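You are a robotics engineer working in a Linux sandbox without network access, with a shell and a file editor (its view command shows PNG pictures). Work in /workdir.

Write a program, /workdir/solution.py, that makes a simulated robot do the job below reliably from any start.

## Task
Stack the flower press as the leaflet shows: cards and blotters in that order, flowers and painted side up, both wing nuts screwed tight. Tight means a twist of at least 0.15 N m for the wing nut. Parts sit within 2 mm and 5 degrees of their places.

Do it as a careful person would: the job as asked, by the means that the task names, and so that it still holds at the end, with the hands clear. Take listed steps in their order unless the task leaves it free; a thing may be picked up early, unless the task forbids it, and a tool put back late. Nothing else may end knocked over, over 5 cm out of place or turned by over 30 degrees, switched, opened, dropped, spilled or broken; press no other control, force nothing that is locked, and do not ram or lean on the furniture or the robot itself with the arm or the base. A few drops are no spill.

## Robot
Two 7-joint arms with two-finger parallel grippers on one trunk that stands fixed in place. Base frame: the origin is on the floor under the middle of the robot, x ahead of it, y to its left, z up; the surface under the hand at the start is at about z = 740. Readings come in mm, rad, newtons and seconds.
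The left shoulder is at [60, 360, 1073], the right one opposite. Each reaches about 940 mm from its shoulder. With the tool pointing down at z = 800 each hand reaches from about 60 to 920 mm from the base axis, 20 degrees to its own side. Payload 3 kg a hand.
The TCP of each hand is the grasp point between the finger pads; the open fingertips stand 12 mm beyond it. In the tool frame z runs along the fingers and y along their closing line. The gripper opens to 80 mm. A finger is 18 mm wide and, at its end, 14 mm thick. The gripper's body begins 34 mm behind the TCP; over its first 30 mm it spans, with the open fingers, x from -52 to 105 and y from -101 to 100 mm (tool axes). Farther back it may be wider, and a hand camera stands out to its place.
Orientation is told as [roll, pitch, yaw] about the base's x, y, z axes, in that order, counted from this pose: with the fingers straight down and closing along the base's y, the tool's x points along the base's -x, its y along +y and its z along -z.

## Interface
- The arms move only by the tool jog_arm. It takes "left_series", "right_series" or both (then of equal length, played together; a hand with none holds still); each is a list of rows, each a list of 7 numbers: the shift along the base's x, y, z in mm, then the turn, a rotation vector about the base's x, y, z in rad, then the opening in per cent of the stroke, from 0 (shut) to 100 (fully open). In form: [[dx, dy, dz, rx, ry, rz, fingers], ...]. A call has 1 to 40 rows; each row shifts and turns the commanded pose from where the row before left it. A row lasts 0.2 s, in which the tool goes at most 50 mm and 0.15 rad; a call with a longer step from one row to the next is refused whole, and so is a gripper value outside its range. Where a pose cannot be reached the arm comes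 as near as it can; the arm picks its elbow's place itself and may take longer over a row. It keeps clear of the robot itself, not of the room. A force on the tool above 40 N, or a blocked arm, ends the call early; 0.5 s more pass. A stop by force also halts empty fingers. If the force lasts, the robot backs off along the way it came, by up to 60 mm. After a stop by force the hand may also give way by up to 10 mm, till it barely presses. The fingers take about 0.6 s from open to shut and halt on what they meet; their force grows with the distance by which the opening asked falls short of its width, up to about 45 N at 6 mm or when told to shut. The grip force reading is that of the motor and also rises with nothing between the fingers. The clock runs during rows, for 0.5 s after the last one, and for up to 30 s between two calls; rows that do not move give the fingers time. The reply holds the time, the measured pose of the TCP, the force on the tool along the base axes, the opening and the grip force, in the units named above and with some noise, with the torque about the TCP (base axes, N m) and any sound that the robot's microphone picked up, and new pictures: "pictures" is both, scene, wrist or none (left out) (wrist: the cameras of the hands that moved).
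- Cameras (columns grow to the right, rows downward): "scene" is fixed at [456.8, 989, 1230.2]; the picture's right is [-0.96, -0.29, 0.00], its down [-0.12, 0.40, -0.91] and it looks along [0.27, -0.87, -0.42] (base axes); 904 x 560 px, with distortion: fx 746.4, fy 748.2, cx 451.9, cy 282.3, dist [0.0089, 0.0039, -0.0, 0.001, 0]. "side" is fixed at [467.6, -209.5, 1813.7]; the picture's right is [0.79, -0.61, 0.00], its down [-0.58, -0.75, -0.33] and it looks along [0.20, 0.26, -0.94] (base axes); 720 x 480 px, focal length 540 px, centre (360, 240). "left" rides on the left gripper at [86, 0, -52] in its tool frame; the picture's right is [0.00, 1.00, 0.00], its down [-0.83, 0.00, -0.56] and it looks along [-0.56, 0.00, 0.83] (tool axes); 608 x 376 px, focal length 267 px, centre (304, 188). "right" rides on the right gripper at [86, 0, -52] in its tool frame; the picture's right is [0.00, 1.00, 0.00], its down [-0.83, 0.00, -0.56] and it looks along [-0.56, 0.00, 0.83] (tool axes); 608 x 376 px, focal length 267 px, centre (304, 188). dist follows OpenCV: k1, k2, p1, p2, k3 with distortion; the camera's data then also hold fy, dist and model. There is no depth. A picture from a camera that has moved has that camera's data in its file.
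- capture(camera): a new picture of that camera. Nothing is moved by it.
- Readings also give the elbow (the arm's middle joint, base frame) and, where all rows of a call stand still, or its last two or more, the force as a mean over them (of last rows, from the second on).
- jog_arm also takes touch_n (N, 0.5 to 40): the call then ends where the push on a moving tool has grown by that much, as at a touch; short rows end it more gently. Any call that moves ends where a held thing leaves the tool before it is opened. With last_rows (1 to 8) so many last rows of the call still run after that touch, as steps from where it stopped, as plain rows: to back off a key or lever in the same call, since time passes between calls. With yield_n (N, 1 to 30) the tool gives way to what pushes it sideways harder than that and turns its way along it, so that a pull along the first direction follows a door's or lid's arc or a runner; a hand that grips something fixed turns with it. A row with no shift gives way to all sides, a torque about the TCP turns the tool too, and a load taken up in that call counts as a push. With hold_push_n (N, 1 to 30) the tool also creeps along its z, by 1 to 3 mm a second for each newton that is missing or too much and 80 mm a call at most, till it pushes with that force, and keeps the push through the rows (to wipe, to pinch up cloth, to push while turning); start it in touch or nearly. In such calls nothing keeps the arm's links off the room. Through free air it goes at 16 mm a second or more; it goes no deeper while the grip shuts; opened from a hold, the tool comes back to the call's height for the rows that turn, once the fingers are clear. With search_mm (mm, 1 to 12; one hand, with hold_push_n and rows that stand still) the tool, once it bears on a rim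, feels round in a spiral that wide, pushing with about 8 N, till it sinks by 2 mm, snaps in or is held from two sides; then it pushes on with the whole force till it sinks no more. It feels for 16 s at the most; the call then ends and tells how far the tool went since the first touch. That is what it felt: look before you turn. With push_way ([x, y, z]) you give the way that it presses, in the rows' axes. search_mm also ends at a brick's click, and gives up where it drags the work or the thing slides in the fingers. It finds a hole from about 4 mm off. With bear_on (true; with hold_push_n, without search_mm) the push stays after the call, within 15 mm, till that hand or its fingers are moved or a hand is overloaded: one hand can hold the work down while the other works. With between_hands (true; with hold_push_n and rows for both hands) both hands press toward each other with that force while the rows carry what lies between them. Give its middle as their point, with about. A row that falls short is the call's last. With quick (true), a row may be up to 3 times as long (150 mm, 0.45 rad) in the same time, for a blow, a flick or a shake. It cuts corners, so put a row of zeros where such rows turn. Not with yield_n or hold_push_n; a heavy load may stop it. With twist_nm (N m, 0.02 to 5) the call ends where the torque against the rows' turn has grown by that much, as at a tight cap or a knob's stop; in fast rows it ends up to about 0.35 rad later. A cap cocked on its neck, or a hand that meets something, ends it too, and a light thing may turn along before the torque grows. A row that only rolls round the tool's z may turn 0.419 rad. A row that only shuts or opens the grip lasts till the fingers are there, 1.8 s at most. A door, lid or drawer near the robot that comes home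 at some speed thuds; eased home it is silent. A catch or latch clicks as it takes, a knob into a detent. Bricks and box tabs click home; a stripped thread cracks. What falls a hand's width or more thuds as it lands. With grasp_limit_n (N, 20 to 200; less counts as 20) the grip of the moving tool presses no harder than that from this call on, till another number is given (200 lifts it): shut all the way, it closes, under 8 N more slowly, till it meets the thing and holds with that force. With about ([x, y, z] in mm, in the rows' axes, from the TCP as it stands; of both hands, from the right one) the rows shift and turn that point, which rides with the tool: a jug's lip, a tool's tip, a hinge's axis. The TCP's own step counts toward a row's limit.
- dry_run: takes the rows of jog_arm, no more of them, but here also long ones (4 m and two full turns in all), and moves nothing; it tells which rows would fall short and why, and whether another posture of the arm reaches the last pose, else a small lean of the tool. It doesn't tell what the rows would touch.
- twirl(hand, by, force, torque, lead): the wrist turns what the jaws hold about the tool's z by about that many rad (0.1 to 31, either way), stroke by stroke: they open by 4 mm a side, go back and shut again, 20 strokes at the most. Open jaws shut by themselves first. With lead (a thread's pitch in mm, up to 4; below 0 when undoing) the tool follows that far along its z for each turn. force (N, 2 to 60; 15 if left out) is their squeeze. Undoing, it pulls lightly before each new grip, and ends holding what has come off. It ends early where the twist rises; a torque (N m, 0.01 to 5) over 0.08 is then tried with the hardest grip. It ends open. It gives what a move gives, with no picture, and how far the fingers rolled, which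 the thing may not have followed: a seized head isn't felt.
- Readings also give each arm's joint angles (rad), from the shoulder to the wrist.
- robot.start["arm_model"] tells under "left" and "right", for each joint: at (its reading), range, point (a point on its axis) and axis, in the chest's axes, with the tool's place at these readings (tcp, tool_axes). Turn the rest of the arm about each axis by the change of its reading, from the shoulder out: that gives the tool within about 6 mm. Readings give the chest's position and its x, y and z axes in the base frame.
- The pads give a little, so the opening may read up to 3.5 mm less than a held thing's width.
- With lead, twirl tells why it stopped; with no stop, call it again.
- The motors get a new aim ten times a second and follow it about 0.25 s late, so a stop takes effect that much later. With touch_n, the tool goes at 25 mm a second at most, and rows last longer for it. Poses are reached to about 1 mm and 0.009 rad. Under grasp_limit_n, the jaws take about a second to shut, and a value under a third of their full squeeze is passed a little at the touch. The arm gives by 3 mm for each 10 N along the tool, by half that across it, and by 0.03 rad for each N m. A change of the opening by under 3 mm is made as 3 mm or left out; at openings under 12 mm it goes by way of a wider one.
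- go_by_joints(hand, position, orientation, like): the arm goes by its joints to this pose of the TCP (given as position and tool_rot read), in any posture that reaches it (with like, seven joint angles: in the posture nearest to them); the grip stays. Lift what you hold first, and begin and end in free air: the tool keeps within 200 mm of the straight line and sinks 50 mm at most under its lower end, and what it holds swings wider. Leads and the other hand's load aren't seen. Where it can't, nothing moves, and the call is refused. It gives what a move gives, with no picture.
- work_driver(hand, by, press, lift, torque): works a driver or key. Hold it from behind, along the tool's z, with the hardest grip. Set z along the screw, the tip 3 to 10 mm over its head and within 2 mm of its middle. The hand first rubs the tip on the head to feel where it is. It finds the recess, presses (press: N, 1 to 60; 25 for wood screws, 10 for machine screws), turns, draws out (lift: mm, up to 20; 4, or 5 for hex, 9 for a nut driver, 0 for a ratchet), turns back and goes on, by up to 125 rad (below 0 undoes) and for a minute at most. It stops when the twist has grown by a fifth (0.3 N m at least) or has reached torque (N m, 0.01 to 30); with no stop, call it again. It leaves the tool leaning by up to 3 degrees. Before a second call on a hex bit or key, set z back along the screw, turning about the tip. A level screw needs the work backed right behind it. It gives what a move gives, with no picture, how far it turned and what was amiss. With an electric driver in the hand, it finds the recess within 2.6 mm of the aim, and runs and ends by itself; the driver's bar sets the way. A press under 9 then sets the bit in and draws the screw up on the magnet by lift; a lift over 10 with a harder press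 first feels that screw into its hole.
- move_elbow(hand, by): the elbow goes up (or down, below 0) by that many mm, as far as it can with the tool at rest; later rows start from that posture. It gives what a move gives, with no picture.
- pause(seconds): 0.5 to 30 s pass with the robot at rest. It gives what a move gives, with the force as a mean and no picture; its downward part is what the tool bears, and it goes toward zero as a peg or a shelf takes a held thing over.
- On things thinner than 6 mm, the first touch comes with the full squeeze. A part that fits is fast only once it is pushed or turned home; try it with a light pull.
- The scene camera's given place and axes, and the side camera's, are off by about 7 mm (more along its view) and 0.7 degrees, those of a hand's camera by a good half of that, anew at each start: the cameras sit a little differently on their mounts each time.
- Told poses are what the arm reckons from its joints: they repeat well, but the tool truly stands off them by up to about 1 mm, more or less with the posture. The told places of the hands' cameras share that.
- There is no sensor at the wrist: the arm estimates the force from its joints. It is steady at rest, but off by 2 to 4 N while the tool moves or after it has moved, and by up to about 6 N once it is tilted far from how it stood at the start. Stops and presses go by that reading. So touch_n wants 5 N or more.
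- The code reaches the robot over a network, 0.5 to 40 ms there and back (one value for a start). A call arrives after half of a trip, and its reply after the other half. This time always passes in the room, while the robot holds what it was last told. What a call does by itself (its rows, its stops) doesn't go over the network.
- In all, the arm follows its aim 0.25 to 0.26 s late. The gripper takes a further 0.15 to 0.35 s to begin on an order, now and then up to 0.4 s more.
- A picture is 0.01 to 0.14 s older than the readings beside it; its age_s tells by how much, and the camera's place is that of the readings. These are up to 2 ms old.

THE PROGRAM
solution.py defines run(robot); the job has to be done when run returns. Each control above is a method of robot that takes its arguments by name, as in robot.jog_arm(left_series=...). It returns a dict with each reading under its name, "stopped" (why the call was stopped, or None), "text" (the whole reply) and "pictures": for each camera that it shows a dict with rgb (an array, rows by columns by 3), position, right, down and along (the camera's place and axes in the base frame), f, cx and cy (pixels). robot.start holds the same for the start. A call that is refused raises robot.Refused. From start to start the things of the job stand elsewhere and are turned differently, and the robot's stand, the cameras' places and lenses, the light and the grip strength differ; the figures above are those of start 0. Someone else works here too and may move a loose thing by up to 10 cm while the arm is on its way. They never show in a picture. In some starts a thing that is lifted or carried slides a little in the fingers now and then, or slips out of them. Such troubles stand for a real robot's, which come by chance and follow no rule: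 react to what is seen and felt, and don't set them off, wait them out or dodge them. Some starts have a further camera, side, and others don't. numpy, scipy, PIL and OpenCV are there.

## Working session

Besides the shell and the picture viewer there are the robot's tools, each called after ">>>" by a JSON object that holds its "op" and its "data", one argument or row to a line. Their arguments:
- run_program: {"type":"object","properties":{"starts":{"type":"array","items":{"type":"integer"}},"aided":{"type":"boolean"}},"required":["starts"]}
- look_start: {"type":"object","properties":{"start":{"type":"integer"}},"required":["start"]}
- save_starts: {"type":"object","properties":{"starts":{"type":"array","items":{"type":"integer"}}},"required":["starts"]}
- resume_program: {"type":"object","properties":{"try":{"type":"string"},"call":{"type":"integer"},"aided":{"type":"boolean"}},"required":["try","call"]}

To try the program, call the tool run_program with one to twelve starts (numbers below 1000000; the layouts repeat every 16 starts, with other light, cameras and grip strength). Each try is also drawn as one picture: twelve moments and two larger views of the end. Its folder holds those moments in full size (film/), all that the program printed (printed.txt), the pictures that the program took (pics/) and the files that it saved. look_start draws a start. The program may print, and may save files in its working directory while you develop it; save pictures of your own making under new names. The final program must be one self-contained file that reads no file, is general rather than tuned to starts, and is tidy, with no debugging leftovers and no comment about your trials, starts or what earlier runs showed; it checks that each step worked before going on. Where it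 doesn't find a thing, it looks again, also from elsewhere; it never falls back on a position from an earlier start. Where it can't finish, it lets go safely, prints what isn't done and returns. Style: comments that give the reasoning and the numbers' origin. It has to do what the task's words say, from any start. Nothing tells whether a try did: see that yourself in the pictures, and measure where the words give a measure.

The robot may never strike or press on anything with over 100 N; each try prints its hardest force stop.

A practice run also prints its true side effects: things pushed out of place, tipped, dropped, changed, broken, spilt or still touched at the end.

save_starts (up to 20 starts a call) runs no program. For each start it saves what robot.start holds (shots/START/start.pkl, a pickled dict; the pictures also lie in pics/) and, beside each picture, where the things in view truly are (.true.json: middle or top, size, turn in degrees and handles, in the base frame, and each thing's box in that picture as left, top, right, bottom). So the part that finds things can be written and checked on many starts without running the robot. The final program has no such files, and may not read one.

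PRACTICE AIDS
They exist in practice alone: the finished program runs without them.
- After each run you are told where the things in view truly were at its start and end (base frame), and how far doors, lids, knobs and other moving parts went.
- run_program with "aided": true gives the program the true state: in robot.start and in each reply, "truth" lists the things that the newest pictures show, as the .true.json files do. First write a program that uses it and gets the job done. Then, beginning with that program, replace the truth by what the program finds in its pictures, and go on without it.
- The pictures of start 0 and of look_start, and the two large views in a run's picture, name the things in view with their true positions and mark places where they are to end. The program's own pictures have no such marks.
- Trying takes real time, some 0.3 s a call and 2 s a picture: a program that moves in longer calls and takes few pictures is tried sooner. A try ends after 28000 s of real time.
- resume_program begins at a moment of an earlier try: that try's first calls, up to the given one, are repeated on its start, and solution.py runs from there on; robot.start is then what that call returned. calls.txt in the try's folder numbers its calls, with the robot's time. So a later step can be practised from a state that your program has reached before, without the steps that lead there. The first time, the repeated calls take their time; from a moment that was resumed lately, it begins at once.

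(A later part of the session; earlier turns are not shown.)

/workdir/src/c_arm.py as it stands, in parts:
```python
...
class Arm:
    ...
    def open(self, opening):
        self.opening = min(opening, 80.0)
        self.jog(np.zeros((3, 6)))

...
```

>>> {"op": "run_program", "data": {
  "starts": [33030,217481,855040,7688,143455,214871,689882,450580]
}}

```text
start 33030: the program ran to its end; ended at 852 s after 511 calls; force stops 0; side effects: none; picture: runs/066_start33030/film.png
truly, at the start (base frame, mm): press base middle [556.0, 189.0, 768.0], turned -78.0 degrees; press card middle [530.0, 418.0, 756.0], turned -81.0 degrees; pansy blotter middle [766.0, -108.0, 755.0], turned -90.0 degrees; press card middle [615.0, 433.0, 756.0], turned -80.0 degrees; fern blotter middle [594.0, -103.0, 755.0], turned -91.0 degrees; press card middle [699.0, 449.0, 756.0], turned -79.0 degrees; daisy blotter middle [680.0, -106.0, 755.0], turned -93.0 degrees; press card middle [784.0, 465.0, 756.0], turned -78.0 degrees; top board middle [852.0, -111.0, 759.0], turned -92.0 degrees; wing nut middle [702.0, 295.0, 750.0], turned -141.0 degrees; wing nut middle [693.0, 159.0, 750.0], turned -120.0 degrees; drying rest middle [657.0, 441.0, 747.0], turned -79.0 degrees; drying rest middle [723.0, -107.0, 747.0], turned -92.0 degrees
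truly, at the end (base frame, mm): press base middle [555.0, 189.0, 768.0], turned -71.0 degrees; press card middle [554.0, 189.0, 754.0], turned -71.0 degrees; pansy blotter middle [555.0, 189.0, 757.0], turned -71.0 degrees; press card middle [556.0, 189.0, 761.0], turned -71.0 degrees; fern blotter middle [555.0, 188.0, 764.0], turned -71.0 degrees; press card middle [554.0, 189.0, 768.0], turned -72.0 degrees; daisy blotter middle [555.0, 189.0, 771.0], turned -71.0 degrees; press card middle [555.0, 189.0, 775.0], turned -71.0 degrees; top board middle [555.0, 188.0, 782.0], turned -71.0 degrees; wing nut middle [528.0, 266.0, 797.0], turned -124.0 degrees; wing nut middle [581.0, 111.0, 797.0], turned 38.0 degrees; drying rest middle [657.0, 441.0, 747.0], turned -79.0 degrees
The press is stacked and both wing nuts are tight.

start 217481: the program ran to its end; ended at 872 s after 532 calls; force stops 0; side effects: none; picture: runs/066_start217481/film.png
truly, at the start (base frame, mm): press base middle [644.0, 153.0, 768.0], turned 20.0 degrees; press card middle [529.0, 371.0, 756.0], turned -96.0 degrees; pansy blotter middle [699.0, -153.0, 755.0], turned -86.0 degrees; press card middle [615.0, 365.0, 756.0], turned -95.0 degrees; fern blotter middle [527.0, -160.0, 755.0], turned -86.0 degrees; press card middle [700.0, 358.0, 756.0], turned -94.0 degrees; daisy blotter middle [613.0, -156.0, 755.0], turned -88.0 degrees; press card middle [786.0, 352.0, 756.0], turned -93.0 degrees; top board middle [785.0, -149.0, 759.0], turned -87.0 degrees; wing nut middle [791.0, 120.0, 750.0], turned 180.0 degrees; wing nut middle [654.0, -18.0, 750.0], turned -128.0 degrees; drying rest middle [657.0, 362.0, 747.0], turned -94.0 degrees; drying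 rest middle [656.0, -155.0, 747.0], turned -87.0 degrees; leaflet middle [992.0, 96.0, 873.0], turned -97.0 degrees
truly, at the end (base frame, mm): press base middle [626.0, 146.0, 768.0], turned 18.0 degrees; press card middle [626.0, 147.0, 754.0], turned 17.0 degrees; pansy blotter middle [626.0, 146.0, 757.0], turned -162.0 degrees; press card middle [625.0, 146.0, 761.0], turned 18.0 degrees; fern blotter middle [625.0, 146.0, 764.0], turned -162.0 degrees; press card middle [625.0, 146.0, 768.0], turned 18.0 degrees; daisy blotter middle [625.0, 146.0, 771.0], turned -162.0 degrees; press card middle [626.0, 147.0, 775.0], turned 18.0 degrees; top board middle [626.0, 146.0, 782.0], turned -162.0 degrees; wing nut middle [704.0, 171.0, 797.0], turned -147.0 degrees; wing nut middle [548.0, 121.0, 797.0], turned -91.0 degrees; drying rest middle [657.0, 362.0, 747.0], turned -94.0 degrees
The press is stacked and both wing nuts are tight.

start 855040: the program ran to its end; ended at 921 s after 565 calls; force stops 0; side effects: none; picture: runs/066_start855040/film.png
truly, at the start (base frame, mm): press base middle [632.0, 134.0, 768.0], turned -67.0 degrees; press card middle [595.0, 379.0, 756.0], turned -79.0 degrees; pansy blotter middle [713.0, -140.0, 755.0], turned -84.0 degrees; press card middle [679.0, 398.0, 756.0], turned -78.0 degrees; fern blotter middle [541.0, -152.0, 755.0], turned -85.0 degrees; press card middle [763.0, 417.0, 756.0], turned -77.0 degrees; daisy blotter middle [627.0, -146.0, 755.0], turned -87.0 degrees; press card middle [847.0, 435.0, 756.0], turned -76.0 degrees; top board middle [799.0, -133.0, 759.0], turned -86.0 degrees; wing nut middle [737.0, 40.0, 750.0], turned 9.0 degrees; wing nut middle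 [788.0, 106.0, 750.0], turned -30.0 degrees; drying rest middle [721.0, 407.0, 747.0], turned -77.0 degrees; drying rest middle [670.0, -143.0, 747.0], turned -86.0 degrees
truly, at the end (base frame, mm): press base middle [633.0, 136.0, 768.0], turned -66.0 degrees; press card middle [634.0, 137.0, 754.0], turned -66.0 degrees; pansy blotter middle [633.0, 137.0, 757.0], turned -66.0 degrees; press card middle [632.0, 137.0, 761.0], turned -66.0 degrees; fern blotter middle [633.0, 136.0, 764.0], turned -66.0 degrees; press card middle [633.0, 136.0, 768.0], turned -65.0 degrees; daisy blotter middle [633.0, 136.0, 771.0], turned -65.0 degrees; press card middle [633.0, 136.0, 775.0], turned -65.0 degrees; top board middle [633.0, 135.0, 782.0], turned -66.0 degrees; wing nut middle [667.0, 61.0, 797.0], turned -153.0 degrees; wing nut middle [600.0, 211.0, 797.0], turned 26.0 degrees; drying rest middle [670.0, -143.0, 747.0], turned -86.0 degrees
The press is stacked and both wing nuts are tight.

start 7688: the program ran to its end; ended at 955 s after 600 calls; force stops 0; side effects: none; picture: runs/066_start7688/film.png
truly, at the start (base frame, mm): press base middle [605.0, 64.0, 768.0], turned -104.0 degrees; press card middle [565.0, 361.0, 756.0], turned -76.0 degrees; pansy blotter middle [677.0, -192.0, 755.0], turned -79.0 degrees; press card middle [647.0, 384.0, 756.0], turned -75.0 degrees; fern blotter middle [507.0, -220.0, 755.0], turned -80.0 degrees; press card middle [730.0, 408.0, 756.0], turned -74.0 degrees; daisy blotter middle [592.0, -206.0, 755.0], turned -82.0 degrees; press card middle [813.0, 431.0, 756.0], turned -73.0 degrees; top board middle [761.0, -178.0, 759.0], turned -81.0 degrees; wing nut middle [821.0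, 149.0, 750.0], turned 150.0 degrees; wing nut middle [614.0, 221.0, 750.0], turned -68.0 degrees; drying rest middle [689.0, 396.0, 747.0], turned -74.0 degrees; drying rest middle [634.0, -199.0, 747.0], turned -81.0 degrees
truly, at the end (base frame, mm): press base middle [612.0, 78.0, 768.0], turned -104.0 degrees; press card middle [611.0, 78.0, 754.0], turned -104.0 degrees; pansy blotter middle [612.0, 78.0, 757.0], turned -104.0 degrees; press card middle [612.0, 79.0, 761.0], turned -104.0 degrees; fern blotter middle [611.0, 78.0, 764.0], turned -104.0 degrees; press card middle [612.0, 78.0, 768.0], turned -104.0 degrees; daisy blotter middle [612.0, 79.0, 771.0], turned -104.0 degrees; press card middle [612.0, 79.0, 775.0], turned -104.0 degrees; top board middle [612.0, 78.0, 782.0], turned -104.0 degrees; wing nut middle [592.0, -1.0, 797.0], turned -178.0 degrees; wing nut middle [632.0, 158.0, 797.0], turned 36.0 degrees; drying rest middle [634.0, -199.0, 747.0], turned -81.0 degrees
Trying again to lay the pansy blotter: it hangs askew in the fingers.
Trying again to lay the top board: it hangs askew in the fingers.
The press is stacked and both wing nuts are tight.

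start 143455: the program ran to its end; ended at 961 s after 572 calls; force stops 0; side effects: none; picture: runs/066_start143455/film.png
truly, at the start (base frame, mm): press base middle [749.0, -27.0, 768.0], turned -2.0 degrees; press card middle [507.0, 255.0, 756.0], turned -92.0 degrees; pansy blotter middle [722.0, -259.0, 755.0], turned -80.0 degrees; press card middle [593.0, 254.0, 756.0], turned -91.0 degrees; fern blotter middle [552.0, -286.0, 755.0], turned -80.0 degrees; press card middle [679.0, 252.0, 756.0], turned -90.0 degrees; daisy blotter middle [637.0, -272.0, 755.0], turned -82.0 degrees; press card middle [765.0, 251.0, 756.0], turned -89.0 degrees; top board middle [807.0, -246.0, 759.0], turned -81.0 degrees; wing nut middle [837.0, 126.0, 750.0], turned 58.0 degrees; wing nut middle [581.0, 22.0, 750.0], turned 34.0 degrees; drying rest middle [680.0, -266.0, 747.0], turned -81.0 degrees
truly, at the end (base frame, mm): press base middle [671.0, -60.0, 768.0], turned -1.0 degrees; press card middle [672.0, -60.0, 754.0], turned -1.0 degrees; pansy blotter middle [671.0, -59.0, 757.0], turned 179.0 degrees; press card middle [671.0, -60.0, 761.0], turned -1.0 degrees; fern blotter middle [671.0, -61.0, 764.0], turned 179.0 degrees; press card middle [671.0, -60.0, 768.0], turned -1.0 degrees; daisy blotter middle [671.0, -59.0, 771.0], turned 179.0 degrees; press card middle [671.0, -60.0, 775.0], turned -1.0 degrees; top board middle [671.0, -60.0, 782.0], turned 179.0 degrees; wing nut middle [753.0, -61.0, 797.0], turned 67.0 degrees; wing nut middle [589.0, -59.0, 797.0], turned -176.0 degrees; drying rest middle [636.0, 253.0, 747.0], turned -91.0 degrees; drying rest middle [680.0, -266.0, 747.0], turned -81.0 degrees
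Trying again to screw a wing nut on: the nut is not where it was.
The press is stacked and both wing nuts are tight.

start 214871: the program ran to its end; ended at 864 s after 524 calls; force stops 0; side effects: none; picture: runs/066_start214871/film.png
truly, at the start (base frame, mm): press base middle [608.0, 223.0, 768.0], turned 6.0 degrees; press card middle [504.0, 424.0, 756.0], turned -90.0 degrees; pansy blotter middle [680.0, -115.0, 755.0], turned -84.0 degrees; press card middle [590.0, 426.0, 756.0], turned -89.0 degrees; fern blotter middle [509.0, -129.0, 755.0], turned -84.0 degrees; press card middle [676.0, 428.0, 756.0], turned -88.0 degrees; daisy blotter middle [594.0, -122.0, 755.0], turned -86.0 degrees; press card middle [762.0, 430.0, 756.0], turned -87.0 degrees; top board middle [766.0, -107.0, 759.0], turned -85.0 degrees; wing nut middle [728.0, 72.0, 750.0], turned -61.0 degrees; wing nut middle [763.0, 183.0, 750.0], turned 42.0 degrees; drying rest middle [633.0, 427.0, 747.0], turned -89.0 degrees; drying rest middle [637.0, -118.0, 747.0], turned -85.0 degrees; leaflet middle [959.0, 254.0, 873.0], turned -98.0 degrees
truly, at the end (base frame, mm): press base middle [579.0, 200.0, 768.0], turned 2.0 degrees; press card middle [579.0, 200.0, 754.0], turned 2.0 degrees; pansy blotter middle [578.0, 200.0, 757.0], turned -178.0 degrees; press card middle [578.0, 200.0, 761.0], turned 2.0 degrees; fern blotter middle [579.0, 199.0, 764.0], turned -178.0 degrees; press card middle [579.0, 199.0, 768.0], turned 2.0 degrees; daisy blotter middle [578.0, 200.0, 771.0], turned -178.0 degrees; press card middle [579.0, 200.0, 775.0], turned 2.0 degrees; top board middle [579.0, 200.0, 782.0], turned -178.0 degrees; wing nut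 middle [497.0, 197.0, 797.0], turned 33.0 degrees; wing nut middle [661.0, 203.0, 797.0], turned -149.0 degrees; drying rest middle [633.0, 427.0, 747.0], turned -89.0 degrees
The press is stacked and both wing nuts are tight.

start 689882: the program ran to its end; ended at 906 s after 560 calls; force stops 0; side effects: none; picture: runs/066_start689882/film.png
truly, at the start (base frame, mm): press base middle [718.0, 78.0, 768.0], turned 150.0 degrees; press card middle [577.0, 293.0, 756.0], turned -91.0 degrees; pansy blotter middle [724.0, -235.0, 755.0], turned -75.0 degrees; press card middle [663.0, 294.0, 756.0], turned -90.0 degrees; fern blotter middle [557.0, -275.0, 755.0], turned -75.0 degrees; press card middle [749.0, 295.0, 756.0], turned -89.0 degrees; daisy blotter middle [641.0, -255.0, 755.0], turned -77.0 degrees; press card middle [835.0, 296.0, 756.0], turned -88.0 degrees; top board middle [808.0, -214.0, 759.0], turned -76.0 degrees; wing nut middle [627.0, -91.0, 750.0], turned -64.0 degrees; wing nut middle [547.0, -54.0, 750.0], turned 97.0 degrees; drying rest middle [706.0, 294.0, 747.0], turned -89.0 degrees; drying rest middle [683.0, -245.0, 747.0], turned -76.0 degrees
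truly, at the end (base frame, mm): press base middle [662.0, 71.0, 768.0], turned 141.0 degrees; press card middle [662.0, 71.0, 754.0], turned -39.0 degrees; pansy blotter middle [662.0, 71.0, 757.0], turned -39.0 degrees; press card middle [662.0, 71.0, 761.0], turned -39.0 degrees; fern blotter middle [661.0, 71.0, 764.0], turned -39.0 degrees; press card middle [661.0, 70.0, 768.0], turned -39.0 degrees; daisy blotter middle [661.0, 71.0, 771.0], turned -39.0 degrees; press card middle [661.0, 71.0, 775.0], turned -39.0 degrees; top board middle [661.0, 70.0, 782.0], turned -39.0 degrees; wing nut middle [725.0, 19.0, 797.0], turned -106.0 degrees; wing nut middle [598.0, 122.0, 797.0], turned 79.0 degrees; drying rest middle [706.0, 294.0, 747.0], turned -89.0 degrees
The press is stacked and both wing nuts are tight.

start 450580: the program ran to its end; ended at 965 s after 599 calls; force stops 0; side effects: none; picture: runs/066_start450580/film.png
truly, at the start (base frame, mm): press base middle [703.0, 131.0, 768.0], turned -69.0 degrees; press card middle [633.0, 431.0, 756.0], turned -103.0 degrees; pansy blotter middle [812.0, -190.0, 755.0], turned -99.0 degrees; press card middle [718.0, 414.0, 756.0], turned -102.0 degrees; fern blotter middle [643.0, -158.0, 755.0], turned -100.0 degrees; press card middle [802.0, 398.0, 756.0], turned -101.0 degrees; daisy blotter middle [727.0, -174.0, 755.0], turned -102.0 degrees; press card middle [886.0, 381.0, 756.0], turned -100.0 degrees; top board middle [896.0, -207.0, 759.0], turned -101.0 degrees; wing nut middle [573.0, 117.0, 750.0], turned -22.0 degrees; wing nut middle [662.0, -11.0, 750.0], turned 54.0 degrees; drying rest middle [760.0, 406.0, 747.0], turned -101.0 degrees
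truly, at the end (base frame, mm): press base middle [642.0, 118.0, 768.0], turned -66.0 degrees; press card middle [642.0, 118.0, 754.0], turned -66.0 degrees; pansy blotter middle [643.0, 118.0, 757.0], turned -66.0 degrees; press card middle [642.0, 118.0, 761.0], turned -66.0 degrees; fern blotter middle [643.0, 118.0, 764.0], turned -66.0 degrees; press card middle [643.0, 118.0, 768.0], turned -66.0 degrees; daisy blotter middle [643.0, 118.0, 771.0], turned -66.0 degrees; press card middle [643.0, 118.0, 775.0], turned -66.0 degrees; top board middle [643.0, 118.0, 782.0], turned -66.0 degrees; wing nut middle [609.0, 193.0, 797.0], turned 41.0 degrees; wing nut middle [676.0, 43.0, 797.0], turned 88.0 degrees; drying rest middle [760.0, 406.0, 747.0], turned -101.0 degrees
The press is stacked and both wing nuts are tight.
```

>>> {"op": "run_program", "data": {
  "starts": [753603,482078,508493,691650,558556,593089,758955,631125]
}}

```text
start 753603: the program ran to its end; ended at 984 s after 608 calls; force stops 0; side effects: none; picture: runs/067_start753603/film.png
truly, at the start (base frame, mm): press base middle [686.0, 160.0, 768.0], turned 11.0 degrees; press card middle [548.0, 383.0, 756.0], turned -80.0 degrees; pansy blotter middle [725.0, -198.0, 755.0], turned -83.0 degrees; press card middle [632.0, 399.0, 756.0], turned -79.0 degrees; fern blotter middle [554.0, -214.0, 755.0], turned -84.0 degrees; press card middle [717.0, 416.0, 756.0], turned -78.0 degrees; daisy blotter middle [639.0, -206.0, 755.0], turned -86.0 degrees; press card middle [801.0, 433.0, 756.0], turned -77.0 degrees; top board middle [811.0, -190.0, 759.0], turned -85.0 degrees; wing nut middle [692.0, 39.0, 750.0], turned 98.0 degrees; wing nut middle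 [530.0, 159.0, 750.0], turned -83.0 degrees; drying rest middle [682.0, -202.0, 747.0], turned -85.0 degrees; drying rest middle [675.0, 408.0, 747.0], turned -79.0 degrees
truly, at the end (base frame, mm): press base middle [644.0, 123.0, 768.0], turned 14.0 degrees; press card middle [643.0, 123.0, 754.0], turned 14.0 degrees; pansy blotter middle [644.0, 124.0, 757.0], turned -166.0 degrees; press card middle [643.0, 124.0, 761.0], turned 14.0 degrees; fern blotter middle [644.0, 123.0, 764.0], turned -166.0 degrees; press card middle [643.0, 123.0, 768.0], turned 14.0 degrees; daisy blotter middle [644.0, 123.0, 771.0], turned -166.0 degrees; press card middle [644.0, 124.0, 775.0], turned 14.0 degrees; top board middle [645.0, 124.0, 782.0], turned -166.0 degrees; wing nut middle [723.0, 143.0, 797.0], turned -140.0 degrees; wing nut middle [564.0, 103.0, 797.0], turned 25.0 degrees; drying rest middle [682.0, -202.0, 747.0], turned -85.0 degrees; drying rest middle [675.0, 408.0, 747.0], turned -79.0 degrees
Trying again to lay the pansy blotter: it hangs askew in the fingers.
Trying again to lay the card: it hangs askew in the fingers.
The press is stacked and both wing nuts are tight.

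start 482078: the program ran to its end; ended at 904 s after 538 calls; force stops 0; side effects: none; picture: runs/067_start482078/film.png
truly, at the start (base frame, mm): press base middle [562.0, 165.0, 768.0], turned -179.0 degrees; press card middle [507.0, 319.0, 756.0], turned -93.0 degrees; pansy blotter middle [673.0, -226.0, 755.0], turned -103.0 degrees; press card middle [593.0, 318.0, 756.0], turned -92.0 degrees; fern blotter middle [507.0, -183.0, 755.0], turned -103.0 degrees; press card middle [679.0, 316.0, 756.0], turned -91.0 degrees; daisy blotter middle [590.0, -205.0, 755.0], turned -105.0 degrees; press card middle [765.0, 314.0, 756.0], turned -90.0 degrees; top board middle [756.0, -247.0, 759.0], turned -104.0 degrees; wing nut middle [548.0, -16.0, 750.0], turned -92.0 degrees; wing nut middle [778.0, 97.0, 750.0], turned -70.0 degrees; drying rest middle [631.0, -215.0, 747.0], turned -104.0 degrees; drying rest middle [636.0, 317.0, 747.0], turned -91.0 degrees; leaflet middle [942.0, 54.0, 873.0], turned -91.0 degrees
truly, at the end (base frame, mm): press base middle [561.0, 168.0, 768.0], turned -177.0 degrees; press card middle [561.0, 168.0, 754.0], turned 3.0 degrees; pansy blotter middle [562.0, 167.0, 757.0], turned 3.0 degrees; press card middle [562.0, 169.0, 761.0], turned 3.0 degrees; fern blotter middle [562.0, 168.0, 764.0], turned 3.0 degrees; press card middle [562.0, 169.0, 768.0], turned 3.0 degrees; daisy blotter middle [561.0, 168.0, 771.0], turned 2.0 degrees; press card middle [561.0, 169.0, 775.0], turned 3.0 degrees; top board middle [561.0, 169.0, 782.0], turned 3.0 degrees; wing nut middle [479.0, 164.0, 797.0], turned -83.0 degrees; wing nut middle [643.0, 172.0, 797.0], turned 23.0 degrees; drying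 rest middle [636.0, 317.0, 747.0], turned -91.0 degrees
Trying again to screw a wing nut on: the nut is not where it was.
The press is stacked and both wing nuts are tight.

start 508493: the program ran to its end; ended at 972 s after 585 calls; force stops 0; side effects: none; picture: runs/067_start508493/film.png
truly, at the start (base frame, mm): press base middle [547.0, 71.0, 768.0], turned -128.0 degrees; press card middle [508.0, 315.0, 756.0], turned -102.0 degrees; pansy blotter middle [796.0, -225.0, 755.0], turned -97.0 degrees; press card middle [593.0, 300.0, 756.0], turned -101.0 degrees; fern blotter middle [625.0, -200.0, 755.0], turned -97.0 degrees; press card middle [677.0, 285.0, 756.0], turned -100.0 degrees; daisy blotter middle [710.0, -213.0, 755.0], turned -99.0 degrees; press card middle [762.0, 269.0, 756.0], turned -99.0 degrees; top board middle [881.0, -237.0, 759.0], turned -98.0 degrees; wing nut middle [693.0, 13.0, 750.0], turned -117.0 degrees; wing nut middle [729.0, -68.0, 750.0], turned 101.0 degrees; drying rest middle [635.0, 292.0, 747.0], turned -100.0 degrees; drying rest middle [753.0, -219.0, 747.0], turned -98.0 degrees; leaflet middle [960.0, 136.0, 873.0], turned -90.0 degrees
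truly, at the end (base frame, mm): press base middle [543.0, 71.0, 768.0], turned -128.0 degrees; press card middle [542.0, 71.0, 754.0], turned -128.0 degrees; pansy blotter middle [542.0, 71.0, 757.0], turned -128.0 degrees; press card middle [542.0, 72.0, 761.0], turned -128.0 degrees; fern blotter middle [542.0, 71.0, 764.0], turned -128.0 degrees; press card middle [543.0, 72.0, 768.0], turned -128.0 degrees; daisy blotter middle [542.0, 71.0, 771.0], turned -128.0 degrees; press card middle [542.0, 71.0, 775.0], turned -128.0 degrees; top board middle [543.0, 71.0, 782.0], turned -128.0 degrees; wing nut middle [593.0, 136.0, 797.0], turned 33.0 degrees; wing nut middle [492.0, 6.0, 797.0], turned 87.0 degrees; drying rest middle [635.0, 292.0, 747.0], turned -100.0 degrees
Trying again to lay the fern blotter: it hangs askew in the fingers.
Trying again to lay the fern blotter: it hangs askew in the fingers.
Trying again to lay the top board: it slipped out of the fingers.
The press is stacked and both wing nuts are tight.

start 691650: the program ran to its end; ended at 903 s after 541 calls; force stops 0; side effects: none; picture: runs/067_start691650/film.png
truly, at the start (base frame, mm): press base middle [707.0, 98.0, 768.0], turned 11.0 degrees; press card middle [516.0, 374.0, 756.0], turned -85.0 degrees; pansy blotter middle [689.0, -137.0, 755.0], turned -100.0 degrees; press card middle [602.0, 384.0, 756.0], turned -84.0 degrees; fern blotter middle [520.0, -103.0, 755.0], turned -101.0 degrees; press card middle [687.0, 394.0, 756.0], turned -83.0 degrees; daisy blotter middle [605.0, -120.0, 755.0], turned -103.0 degrees; press card middle [773.0, 404.0, 756.0], turned -82.0 degrees; top board middle [773.0, -154.0, 759.0], turned -102.0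 degrees; wing nut middle [662.0, 237.0, 750.0], turned 176.0 degrees; wing nut middle [539.0, 154.0, 750.0], turned 93.0 degrees; drying rest middle [647.0, -129.0, 747.0], turned -102.0 degrees; drying rest middle [645.0, 389.0, 747.0], turned -83.0 degrees
truly, at the end (base frame, mm): press base middle [677.0, 97.0, 768.0], turned 1.0 degrees; press card middle [678.0, 97.0, 754.0], turned 1.0 degrees; pansy blotter middle [678.0, 97.0, 757.0], turned -179.0 degrees; press card middle [678.0, 98.0, 761.0], turned 1.0 degrees; fern blotter middle [678.0, 97.0, 764.0], turned -179.0 degrees; press card middle [678.0, 97.0, 768.0], turned 1.0 degrees; daisy blotter middle [678.0, 97.0, 771.0], turned -179.0 degrees; press card middle [678.0, 97.0, 775.0], turned 1.0 degrees; top board middle [678.0, 97.0, 782.0], turned -179.0 degrees; wing nut middle [759.0, 99.0, 797.0], turned -159.0 degrees; wing nut middle [595.0, 96.0, 797.0], turned -152.0 degrees; drying rest middle [647.0, -129.0, 747.0], turned -102.0 degrees; drying rest middle [645.0, 389.0, 747.0], turned -83.0 degrees
The press is stacked and both wing nuts are tight.

start 558556: the program ran to its end; ended at 936 s after 576 calls; force stops 0; side effects: none; picture: runs/067_start558556/film.png
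truly, at the start (base frame, mm): press base middle [637.0, 174.0, 768.0], turned -178.0 degrees; press card middle [524.0, 580.0, 756.0], turned -84.0 degrees; pansy blotter middle [689.0, 10.0, 755.0], turned -82.0 degrees; press card middle [609.0, 591.0, 756.0], turned -83.0 degrees; fern blotter middle [518.0, -9.0, 755.0], turned -83.0 degrees; press card middle [694.0, 602.0, 756.0], turned -82.0 degrees; daisy blotter middle [604.0, 1.0, 755.0], turned -85.0 degrees; press card middle [780.0, 613.0, 756.0], turned -81.0 degrees; top board middle [775.0, 20.0, 759.0], turned -84.0 degrees; wing nut middle [652.0, 346.0, 750.0], turned -54.0 degrees; wing nut middle [893.0, 98.0, 750.0], turned -33.0 degrees; drying rest middle [647.0, 5.0, 747.0], turned -84.0 degrees; leaflet middle [967.0, 367.0, 873.0], turned -81.0 degrees; drying rest middle [652.0, 596.0, 747.0], turned -83.0 degrees
truly, at the end (base frame, mm): press base middle [609.0, 165.0, 768.0], turned -179.0 degrees; press card middle [609.0, 164.0, 754.0], turned 0.0 degrees; pansy blotter middle [609.0, 165.0, 757.0], turned -179.0 degrees; press card middle [609.0, 165.0, 761.0], turned 1.0 degrees; fern blotter middle [609.0, 165.0, 764.0], turned -179.0 degrees; press card middle [609.0, 165.0, 768.0], turned 0.0 degrees; daisy blotter middle [609.0, 165.0, 771.0], turned -180.0 degrees; press card middle [609.0, 165.0, 775.0], turned 0.0 degrees; top board middle [609.0, 165.0, 782.0], turned 1.0 degrees; wing nut middle [691.0, 165.0, 797.0], turned 37.0 degrees; wing nut middle [527.0, 164.0, 797.0], turned 26.0 degrees; drying rest middle [647.0, 5.0, 747.0], turned -84.0 degrees
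The press is stacked and both wing nuts are tight.

start 593089: the program ran to its end; ended at 913 s after 545 calls; force stops 0; side effects: none; picture: runs/067_start593089/film.png
truly, at the start (base frame, mm): press base middle [572.0, 36.0, 768.0], turned 58.0 degrees; press card middle [511.0, 277.0, 756.0], turned -97.0 degrees; pansy blotter middle [659.0, -284.0, 755.0], turned -91.0 degrees; press card middle [597.0, 269.0, 756.0], turned -96.0 degrees; fern blotter middle [487.0, -276.0, 755.0], turned -92.0 degrees; press card middle [682.0, 260.0, 756.0], turned -95.0 degrees; daisy blotter middle [573.0, -280.0, 755.0], turned -94.0 degrees; press card middle [768.0, 252.0, 756.0], turned -94.0 degrees; top board middle [745.0, -288.0, 759.0], turned -93.0 degrees; wing nut middle [659.0, -126.0, 750.0], turned 10.0 degrees; wing nut middle [734.0, -1.0, 750.0], turned -102.0 degrees; drying rest middle [616.0, -282.0, 747.0], turned -93.0 degrees
truly, at the end (base frame, mm): press base middle [569.0, 38.0, 768.0], turned 58.0 degrees; press card middle [569.0, 39.0, 754.0], turned -122.0 degrees; pansy blotter middle [570.0, 39.0, 757.0], turned -122.0 degrees; press card middle [569.0, 39.0, 761.0], turned -122.0 degrees; fern blotter middle [569.0, 39.0, 764.0], turned -122.0 degrees; press card middle [570.0, 39.0, 768.0], turned -122.0 degrees; daisy blotter middle [569.0, 39.0, 771.0], turned -122.0 degrees; press card middle [570.0, 38.0, 775.0], turned -122.0 degrees; top board middle [570.0, 39.0, 782.0], turned -122.0 degrees; wing nut middle [526.0, -31.0, 797.0], turned 81.0 degrees; wing nut middle [613.0, 108.0, 797.0], turned -94.0 degrees; drying rest middle [640.0, 265.0, 747.0], turned -96.0 degrees; drying rest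 middle [616.0, -282.0, 747.0], turned -93.0 degrees
The press is stacked and both wing nuts are tight.

start 758955: the program ran to its end; ended at 898 s after 527 calls; force stops 0; side effects: none; picture: runs/067_start758955/film.png
truly, at the start (base frame, mm): press base middle [674.0, -75.0, 768.0], turned -171.0 degrees; press card middle [494.0, 329.0, 756.0], turned -97.0 degrees; pansy blotter middle [669.0, -263.0, 755.0], turned -91.0 degrees; press card middle [580.0, 321.0, 756.0], turned -96.0 degrees; fern blotter middle [497.0, -257.0, 755.0], turned -91.0 degrees; press card middle [666.0, 313.0, 756.0], turned -95.0 degrees; daisy blotter middle [583.0, -260.0, 755.0], turned -93.0 degrees; press card middle [751.0, 305.0, 756.0], turned -94.0 degrees; top board middle [755.0, -267.0, 759.0], turned -92.0 degrees; wing nut middle [614.0, 48.0, 750.0], turned -51.0 degrees; wing nut middle [672.0, 75.0, 750.0], turned -146.0 degrees; drying rest middle [626.0, -262.0, 747.0], turned -92.0 degrees; drying rest middle [623.0, 317.0, 747.0], turned -95.0 degrees
truly, at the end (base frame, mm): press base middle [675.0, -71.0, 768.0], turned -171.0 degrees; press card middle [675.0, -72.0, 754.0], turned 10.0 degrees; pansy blotter middle [675.0, -71.0, 757.0], turned -170.0 degrees; press card middle [676.0, -71.0, 761.0], turned 10.0 degrees; fern blotter middle [676.0, -71.0, 764.0], turned -170.0 degrees; press card middle [675.0, -71.0, 768.0], turned 10.0 degrees; daisy blotter middle [675.0, -71.0, 771.0], turned -170.0 degrees; press card middle [675.0, -72.0, 775.0], turned 9.0 degrees; top board middle [675.0, -71.0, 782.0], turned -171.0 degrees; wing nut middle [594.0, -85.0, 797.0], turned 23.0 degrees; wing nut middle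 [756.0, -58.0, 797.0], turned -111.0 degrees; drying rest middle [626.0, -262.0, 747.0], turned -92.0 degrees
The press is stacked and both wing nuts are tight.

start 631125: the program ran to its end; ended at 901 s after 548 calls; force stops 0; side effects: none; picture: runs/067_start631125/film.png
truly, at the start (base frame, mm): press base middle [628.0, 141.0, 768.0], turned 84.0 degrees; press card middle [538.0, 493.0, 756.0], turned -94.0 degrees; pansy blotter middle [783.0, -109.0, 755.0], turned -98.0 degrees; press card middle [624.0, 490.0, 756.0], turned -93.0 degrees; fern blotter middle [613.0, -80.0, 755.0], turned -99.0 degrees; press card middle [710.0, 487.0, 756.0], turned -92.0 degrees; daisy blotter middle [698.0, -94.0, 755.0], turned -101.0 degrees; press card middle [796.0, 483.0, 756.0], turned -91.0 degrees; top board middle [868.0, -123.0, 759.0], turned -100.0 degrees; wing nut middle [840.0, 57.0, 750.0], turned -98.0 degrees; wing nut middle [718.0, 176.0, 750.0], turned 120.0 degrees; drying rest middle [740.0, -101.0, 747.0], turned -100.0 degrees; drying rest middle [667.0, 488.0, 747.0], turned -92.0 degrees
truly, at the end (base frame, mm): press base middle [633.0, 140.0, 768.0], turned 80.0 degrees; press card middle [633.0, 141.0, 754.0], turned -100.0 degrees; pansy blotter middle [633.0, 141.0, 757.0], turned -100.0 degrees; press card middle [633.0, 139.0, 761.0], turned -100.0 degrees; fern blotter middle [633.0, 141.0, 764.0], turned -100.0 degrees; press card middle [633.0, 140.0, 768.0], turned -100.0 degrees; daisy blotter middle [634.0, 140.0, 771.0], turned -100.0 degrees; press card middle [633.0, 140.0, 775.0], turned -100.0 degrees; top board middle [634.0, 139.0, 782.0], turned -100.0 degrees; wing nut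 middle [619.0, 59.0, 797.0], turned 2.0 degrees; wing nut middle [648.0, 220.0, 797.0], turned -150.0 degrees
The press is stacked and both wing nuts are tight.
```

```bash
cd /workdir && cat dev/faces.py; python dev/faces.py 066 && cp dev/m.png dev/f66.png; python dev/faces.py 067 && cp dev/m.png dev/f67.png; cat dev/t_tight.py | head -30; tail -3 runs/067_start631125/calls.txt | cut -c1-300
```

```text
# for each try: the last close picture of each coloured sheet (it is then on the stack)
import sys,glob,os,json,cv2,numpy as np
rows=[]
def share(im,c):
    h=cv2.cvtColor(im[30:200,250:360],cv2.COLOR_BGR2HSV).astype(int); H,S,V=h[...,0],h[...,1],h[...,2]
    b,g,r=[np.log(im[30:200,250:360,k]+4.) for k in range(3)]
    return {'pink':((r-g>.1)&(g-b<.12)),'blue':(b-r>.08),'green':((g-r>.15)&(g-b>.15)),'yellow':((abs(r-g)<.2)&(g-b>.33)&(V>110))}[c].mean()
for d in sorted(glob.glob('/workdir/runs/%s_*'%sys.argv[1])):
    fs=sorted([f for f in glob.glob(d+'/pics/*.png') if not os.path.basename(f).startswith('000')],key=lambda f:int(os.path.basename(f).split('_')[0]))
    fs=[f for f in fs if json.load(open(f[:-3]+'json'))['position'][2]<905]
    ims=[cv2.imread(f) for f in fs]; row=[]
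    for c in ('pink','yellow','blue','green'):
        k=[i for i,im in enumerate(ims) if share(im,c)>.4]
        row.append(cv2.resize(ims[k[-1]][:,204:404],(100,188),interpolation=cv2.INTER_AREA) if k else np.zeros((188,100,3),np.uint8))
    row=np.hstack(row); cv2.putText(row,d.split('start')[-1],(4,16),0,0.6,(0,0,255),2); rows.append(row)
while len(rows)%3: rows.append(np.zeros_like(rows[0]))
cv2.imwrite('/workdir/dev/m.png',np.vstack([np.hstack(rows[i:i+3]) for i in range(0,len(rows),3)]))
import pickle,glob,sys,numpy as np,re
for d in sorted(glob.glob('/workdir/runs/%s*/log.pkl'%sys.argv[1])):
    L=pickle.load(open(d,'rb')); tr=dict((int(m[1]),float(m[2])) for m in re.finditer(r'\[(\d+) t\d+\] turn_nut \w+ turned (\S+)',open(d.replace('log.pkl','trace.txt')).read()))
    s=d.split('/')[3][4:]+': '; last=0
    for i,(n,kw,r) in enumerate(L):
        if 'twist_nm' in kw:
            h=[k for k in kw if 'series' in k][0].split('_')[0]; tw=lambda k:L[k][2][h+'_wrist_torque'][2]
            t=tr.get(i+1,tr.get(i+2))
            if t<last: s+='\n     '
            last=t
            if r['stopped'] or t>12.1: s+='%.2f%s(%.2f %.2f %.2f) '%(t,'S' if r['stopped'] else '-',tw(i-1),tw(i),tw(i+1))
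    print(s)
546 899.0 s jog_arm
547 901.0 s jog_arm
548 901.0 s capture
```

View /workdir/dev/f66.png

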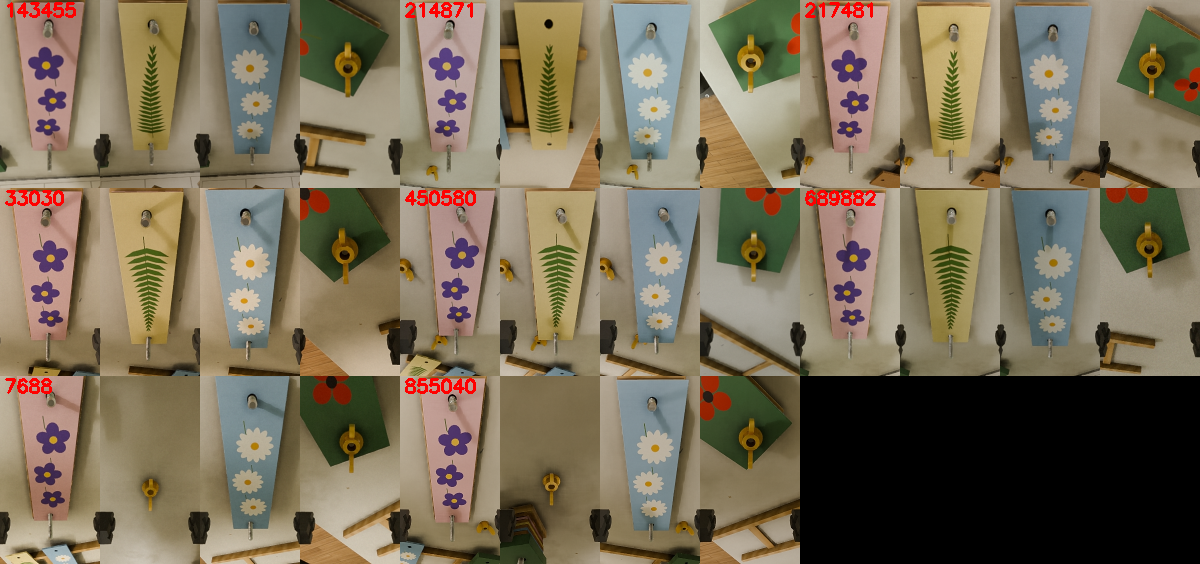

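View /workdir/dev/f67.png

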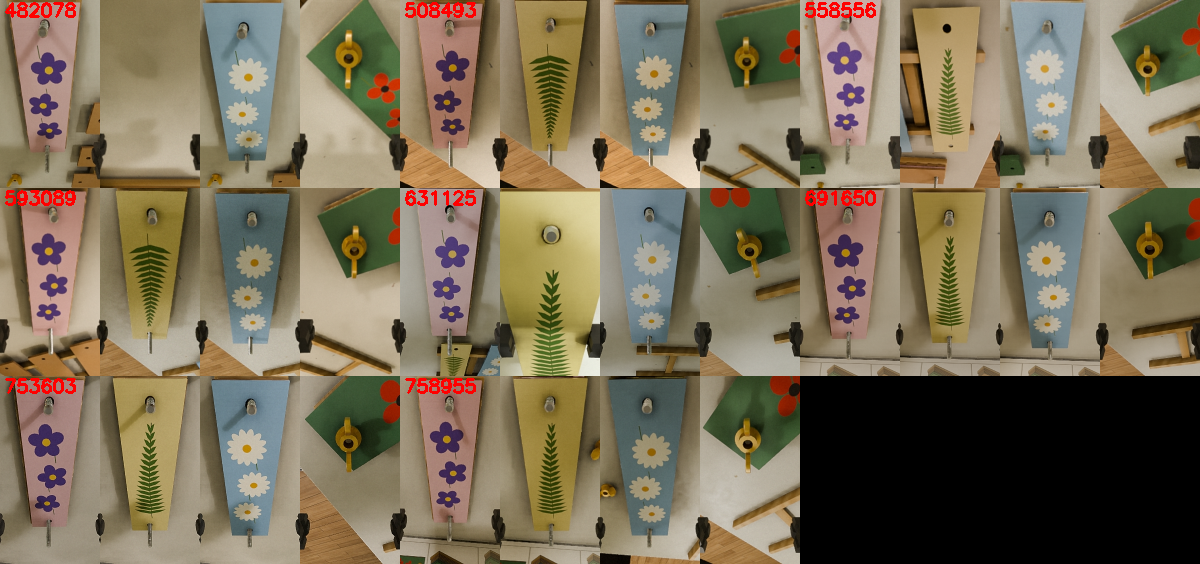

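```bash
cd /workdir && python - <<'E'
import glob,os,json,cv2,numpy as np
rows=[]
for d in ['066_start214871','066_start7688','066_start855040','067_start482078','067_start558556']:
    fs=sorted([f for f in glob.glob('runs/'+d+'/pics/*.png') if not os.path.basename(f).startswith('000')],key=lambda f:int(os.path.basename(f).split('_')[0]))
    ims=[cv2.imread(f) for f in fs]; low=[json.load(open(f[:-3]+'json'))['position'][2]<905 for f in fs]
    def L(im): return [np.log(im[60:250,270:340,k]+4.) for k in range(3)]
    blue=[i for i,im in enumerate(ims) if low[i] and ((L(im)[0]-L(im)[2])>.08).mean()>.3]
    fern=[i for i,im in enumerate(ims) if low[i] and i<blue[-1] and (((L(im)[1]-L(im)[2])>.05)&((L(im)[1]-L(im)[0])>.6)).mean()>.08]
    im=ims[fern[-1]][:,184:424].copy(); cv2.putText(im,d[9:],(4,20),0,0.7,(0,0,255),2); rows.append(im)
cv2.imwrite('dev/m.png',np.hstack(rows))
E
cat dev/ends.py | head -20
```

```text
# montage of the last hand-camera views of each try of a run: the sheets as laid
import sys,glob,cv2,numpy as np
rows=[]
for d in sorted(glob.glob('/workdir/runs/%s_*'%sys.argv[1])):
    im=cv2.imread(d+'/film.png'); im=cv2.resize(im[600:,640:],(400,250),interpolation=cv2.INTER_AREA)
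    cv2.putText(im,d.split('start')[-1],(4,16),0,0.6,(0,0,255),2); rows.append(im)
while len(rows)%4: rows.append(np.zeros_like(rows[0]))
cv2.imwrite('/workdir/dev/m.png',np.vstack([np.hstack(rows[i:i+4]) for i in range(0,len(rows),4)]))
```

View /workdir/dev/m.png

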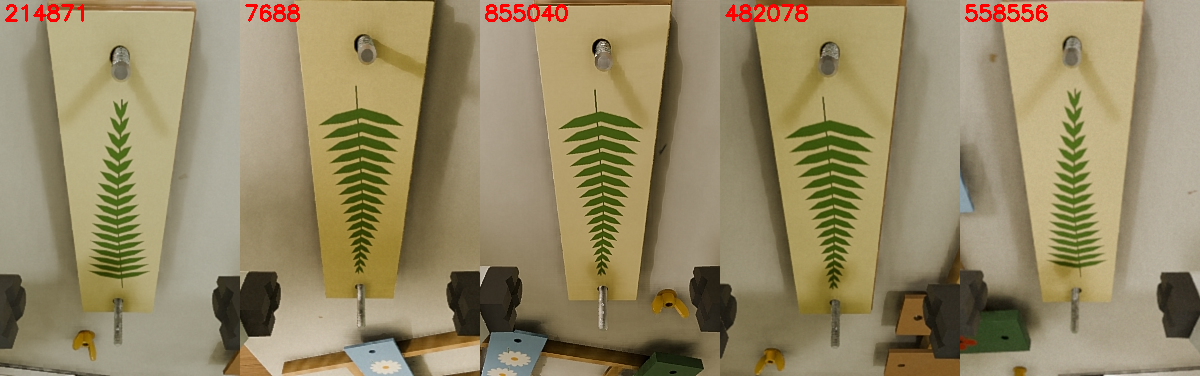

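```bash
cd /workdir && md5sum solution.py dev/solution_066.py && cat runs/06[67]_*/printed.txt | sed 's/to .*: /: /' | sort | uniq -c
```

```text
8234733481feef5b37e3e0c8367d28d9  solution.py
8234733481feef5b37e3e0c8367d28d9  dev/solution_066.py
     16 The press is stacked and both wing nuts are tight.
      6 Trying again : it hangs askew in the fingers.
      1 Trying again : it slipped out of the fingers.
      2 Trying again : the nut is not where it was.
```

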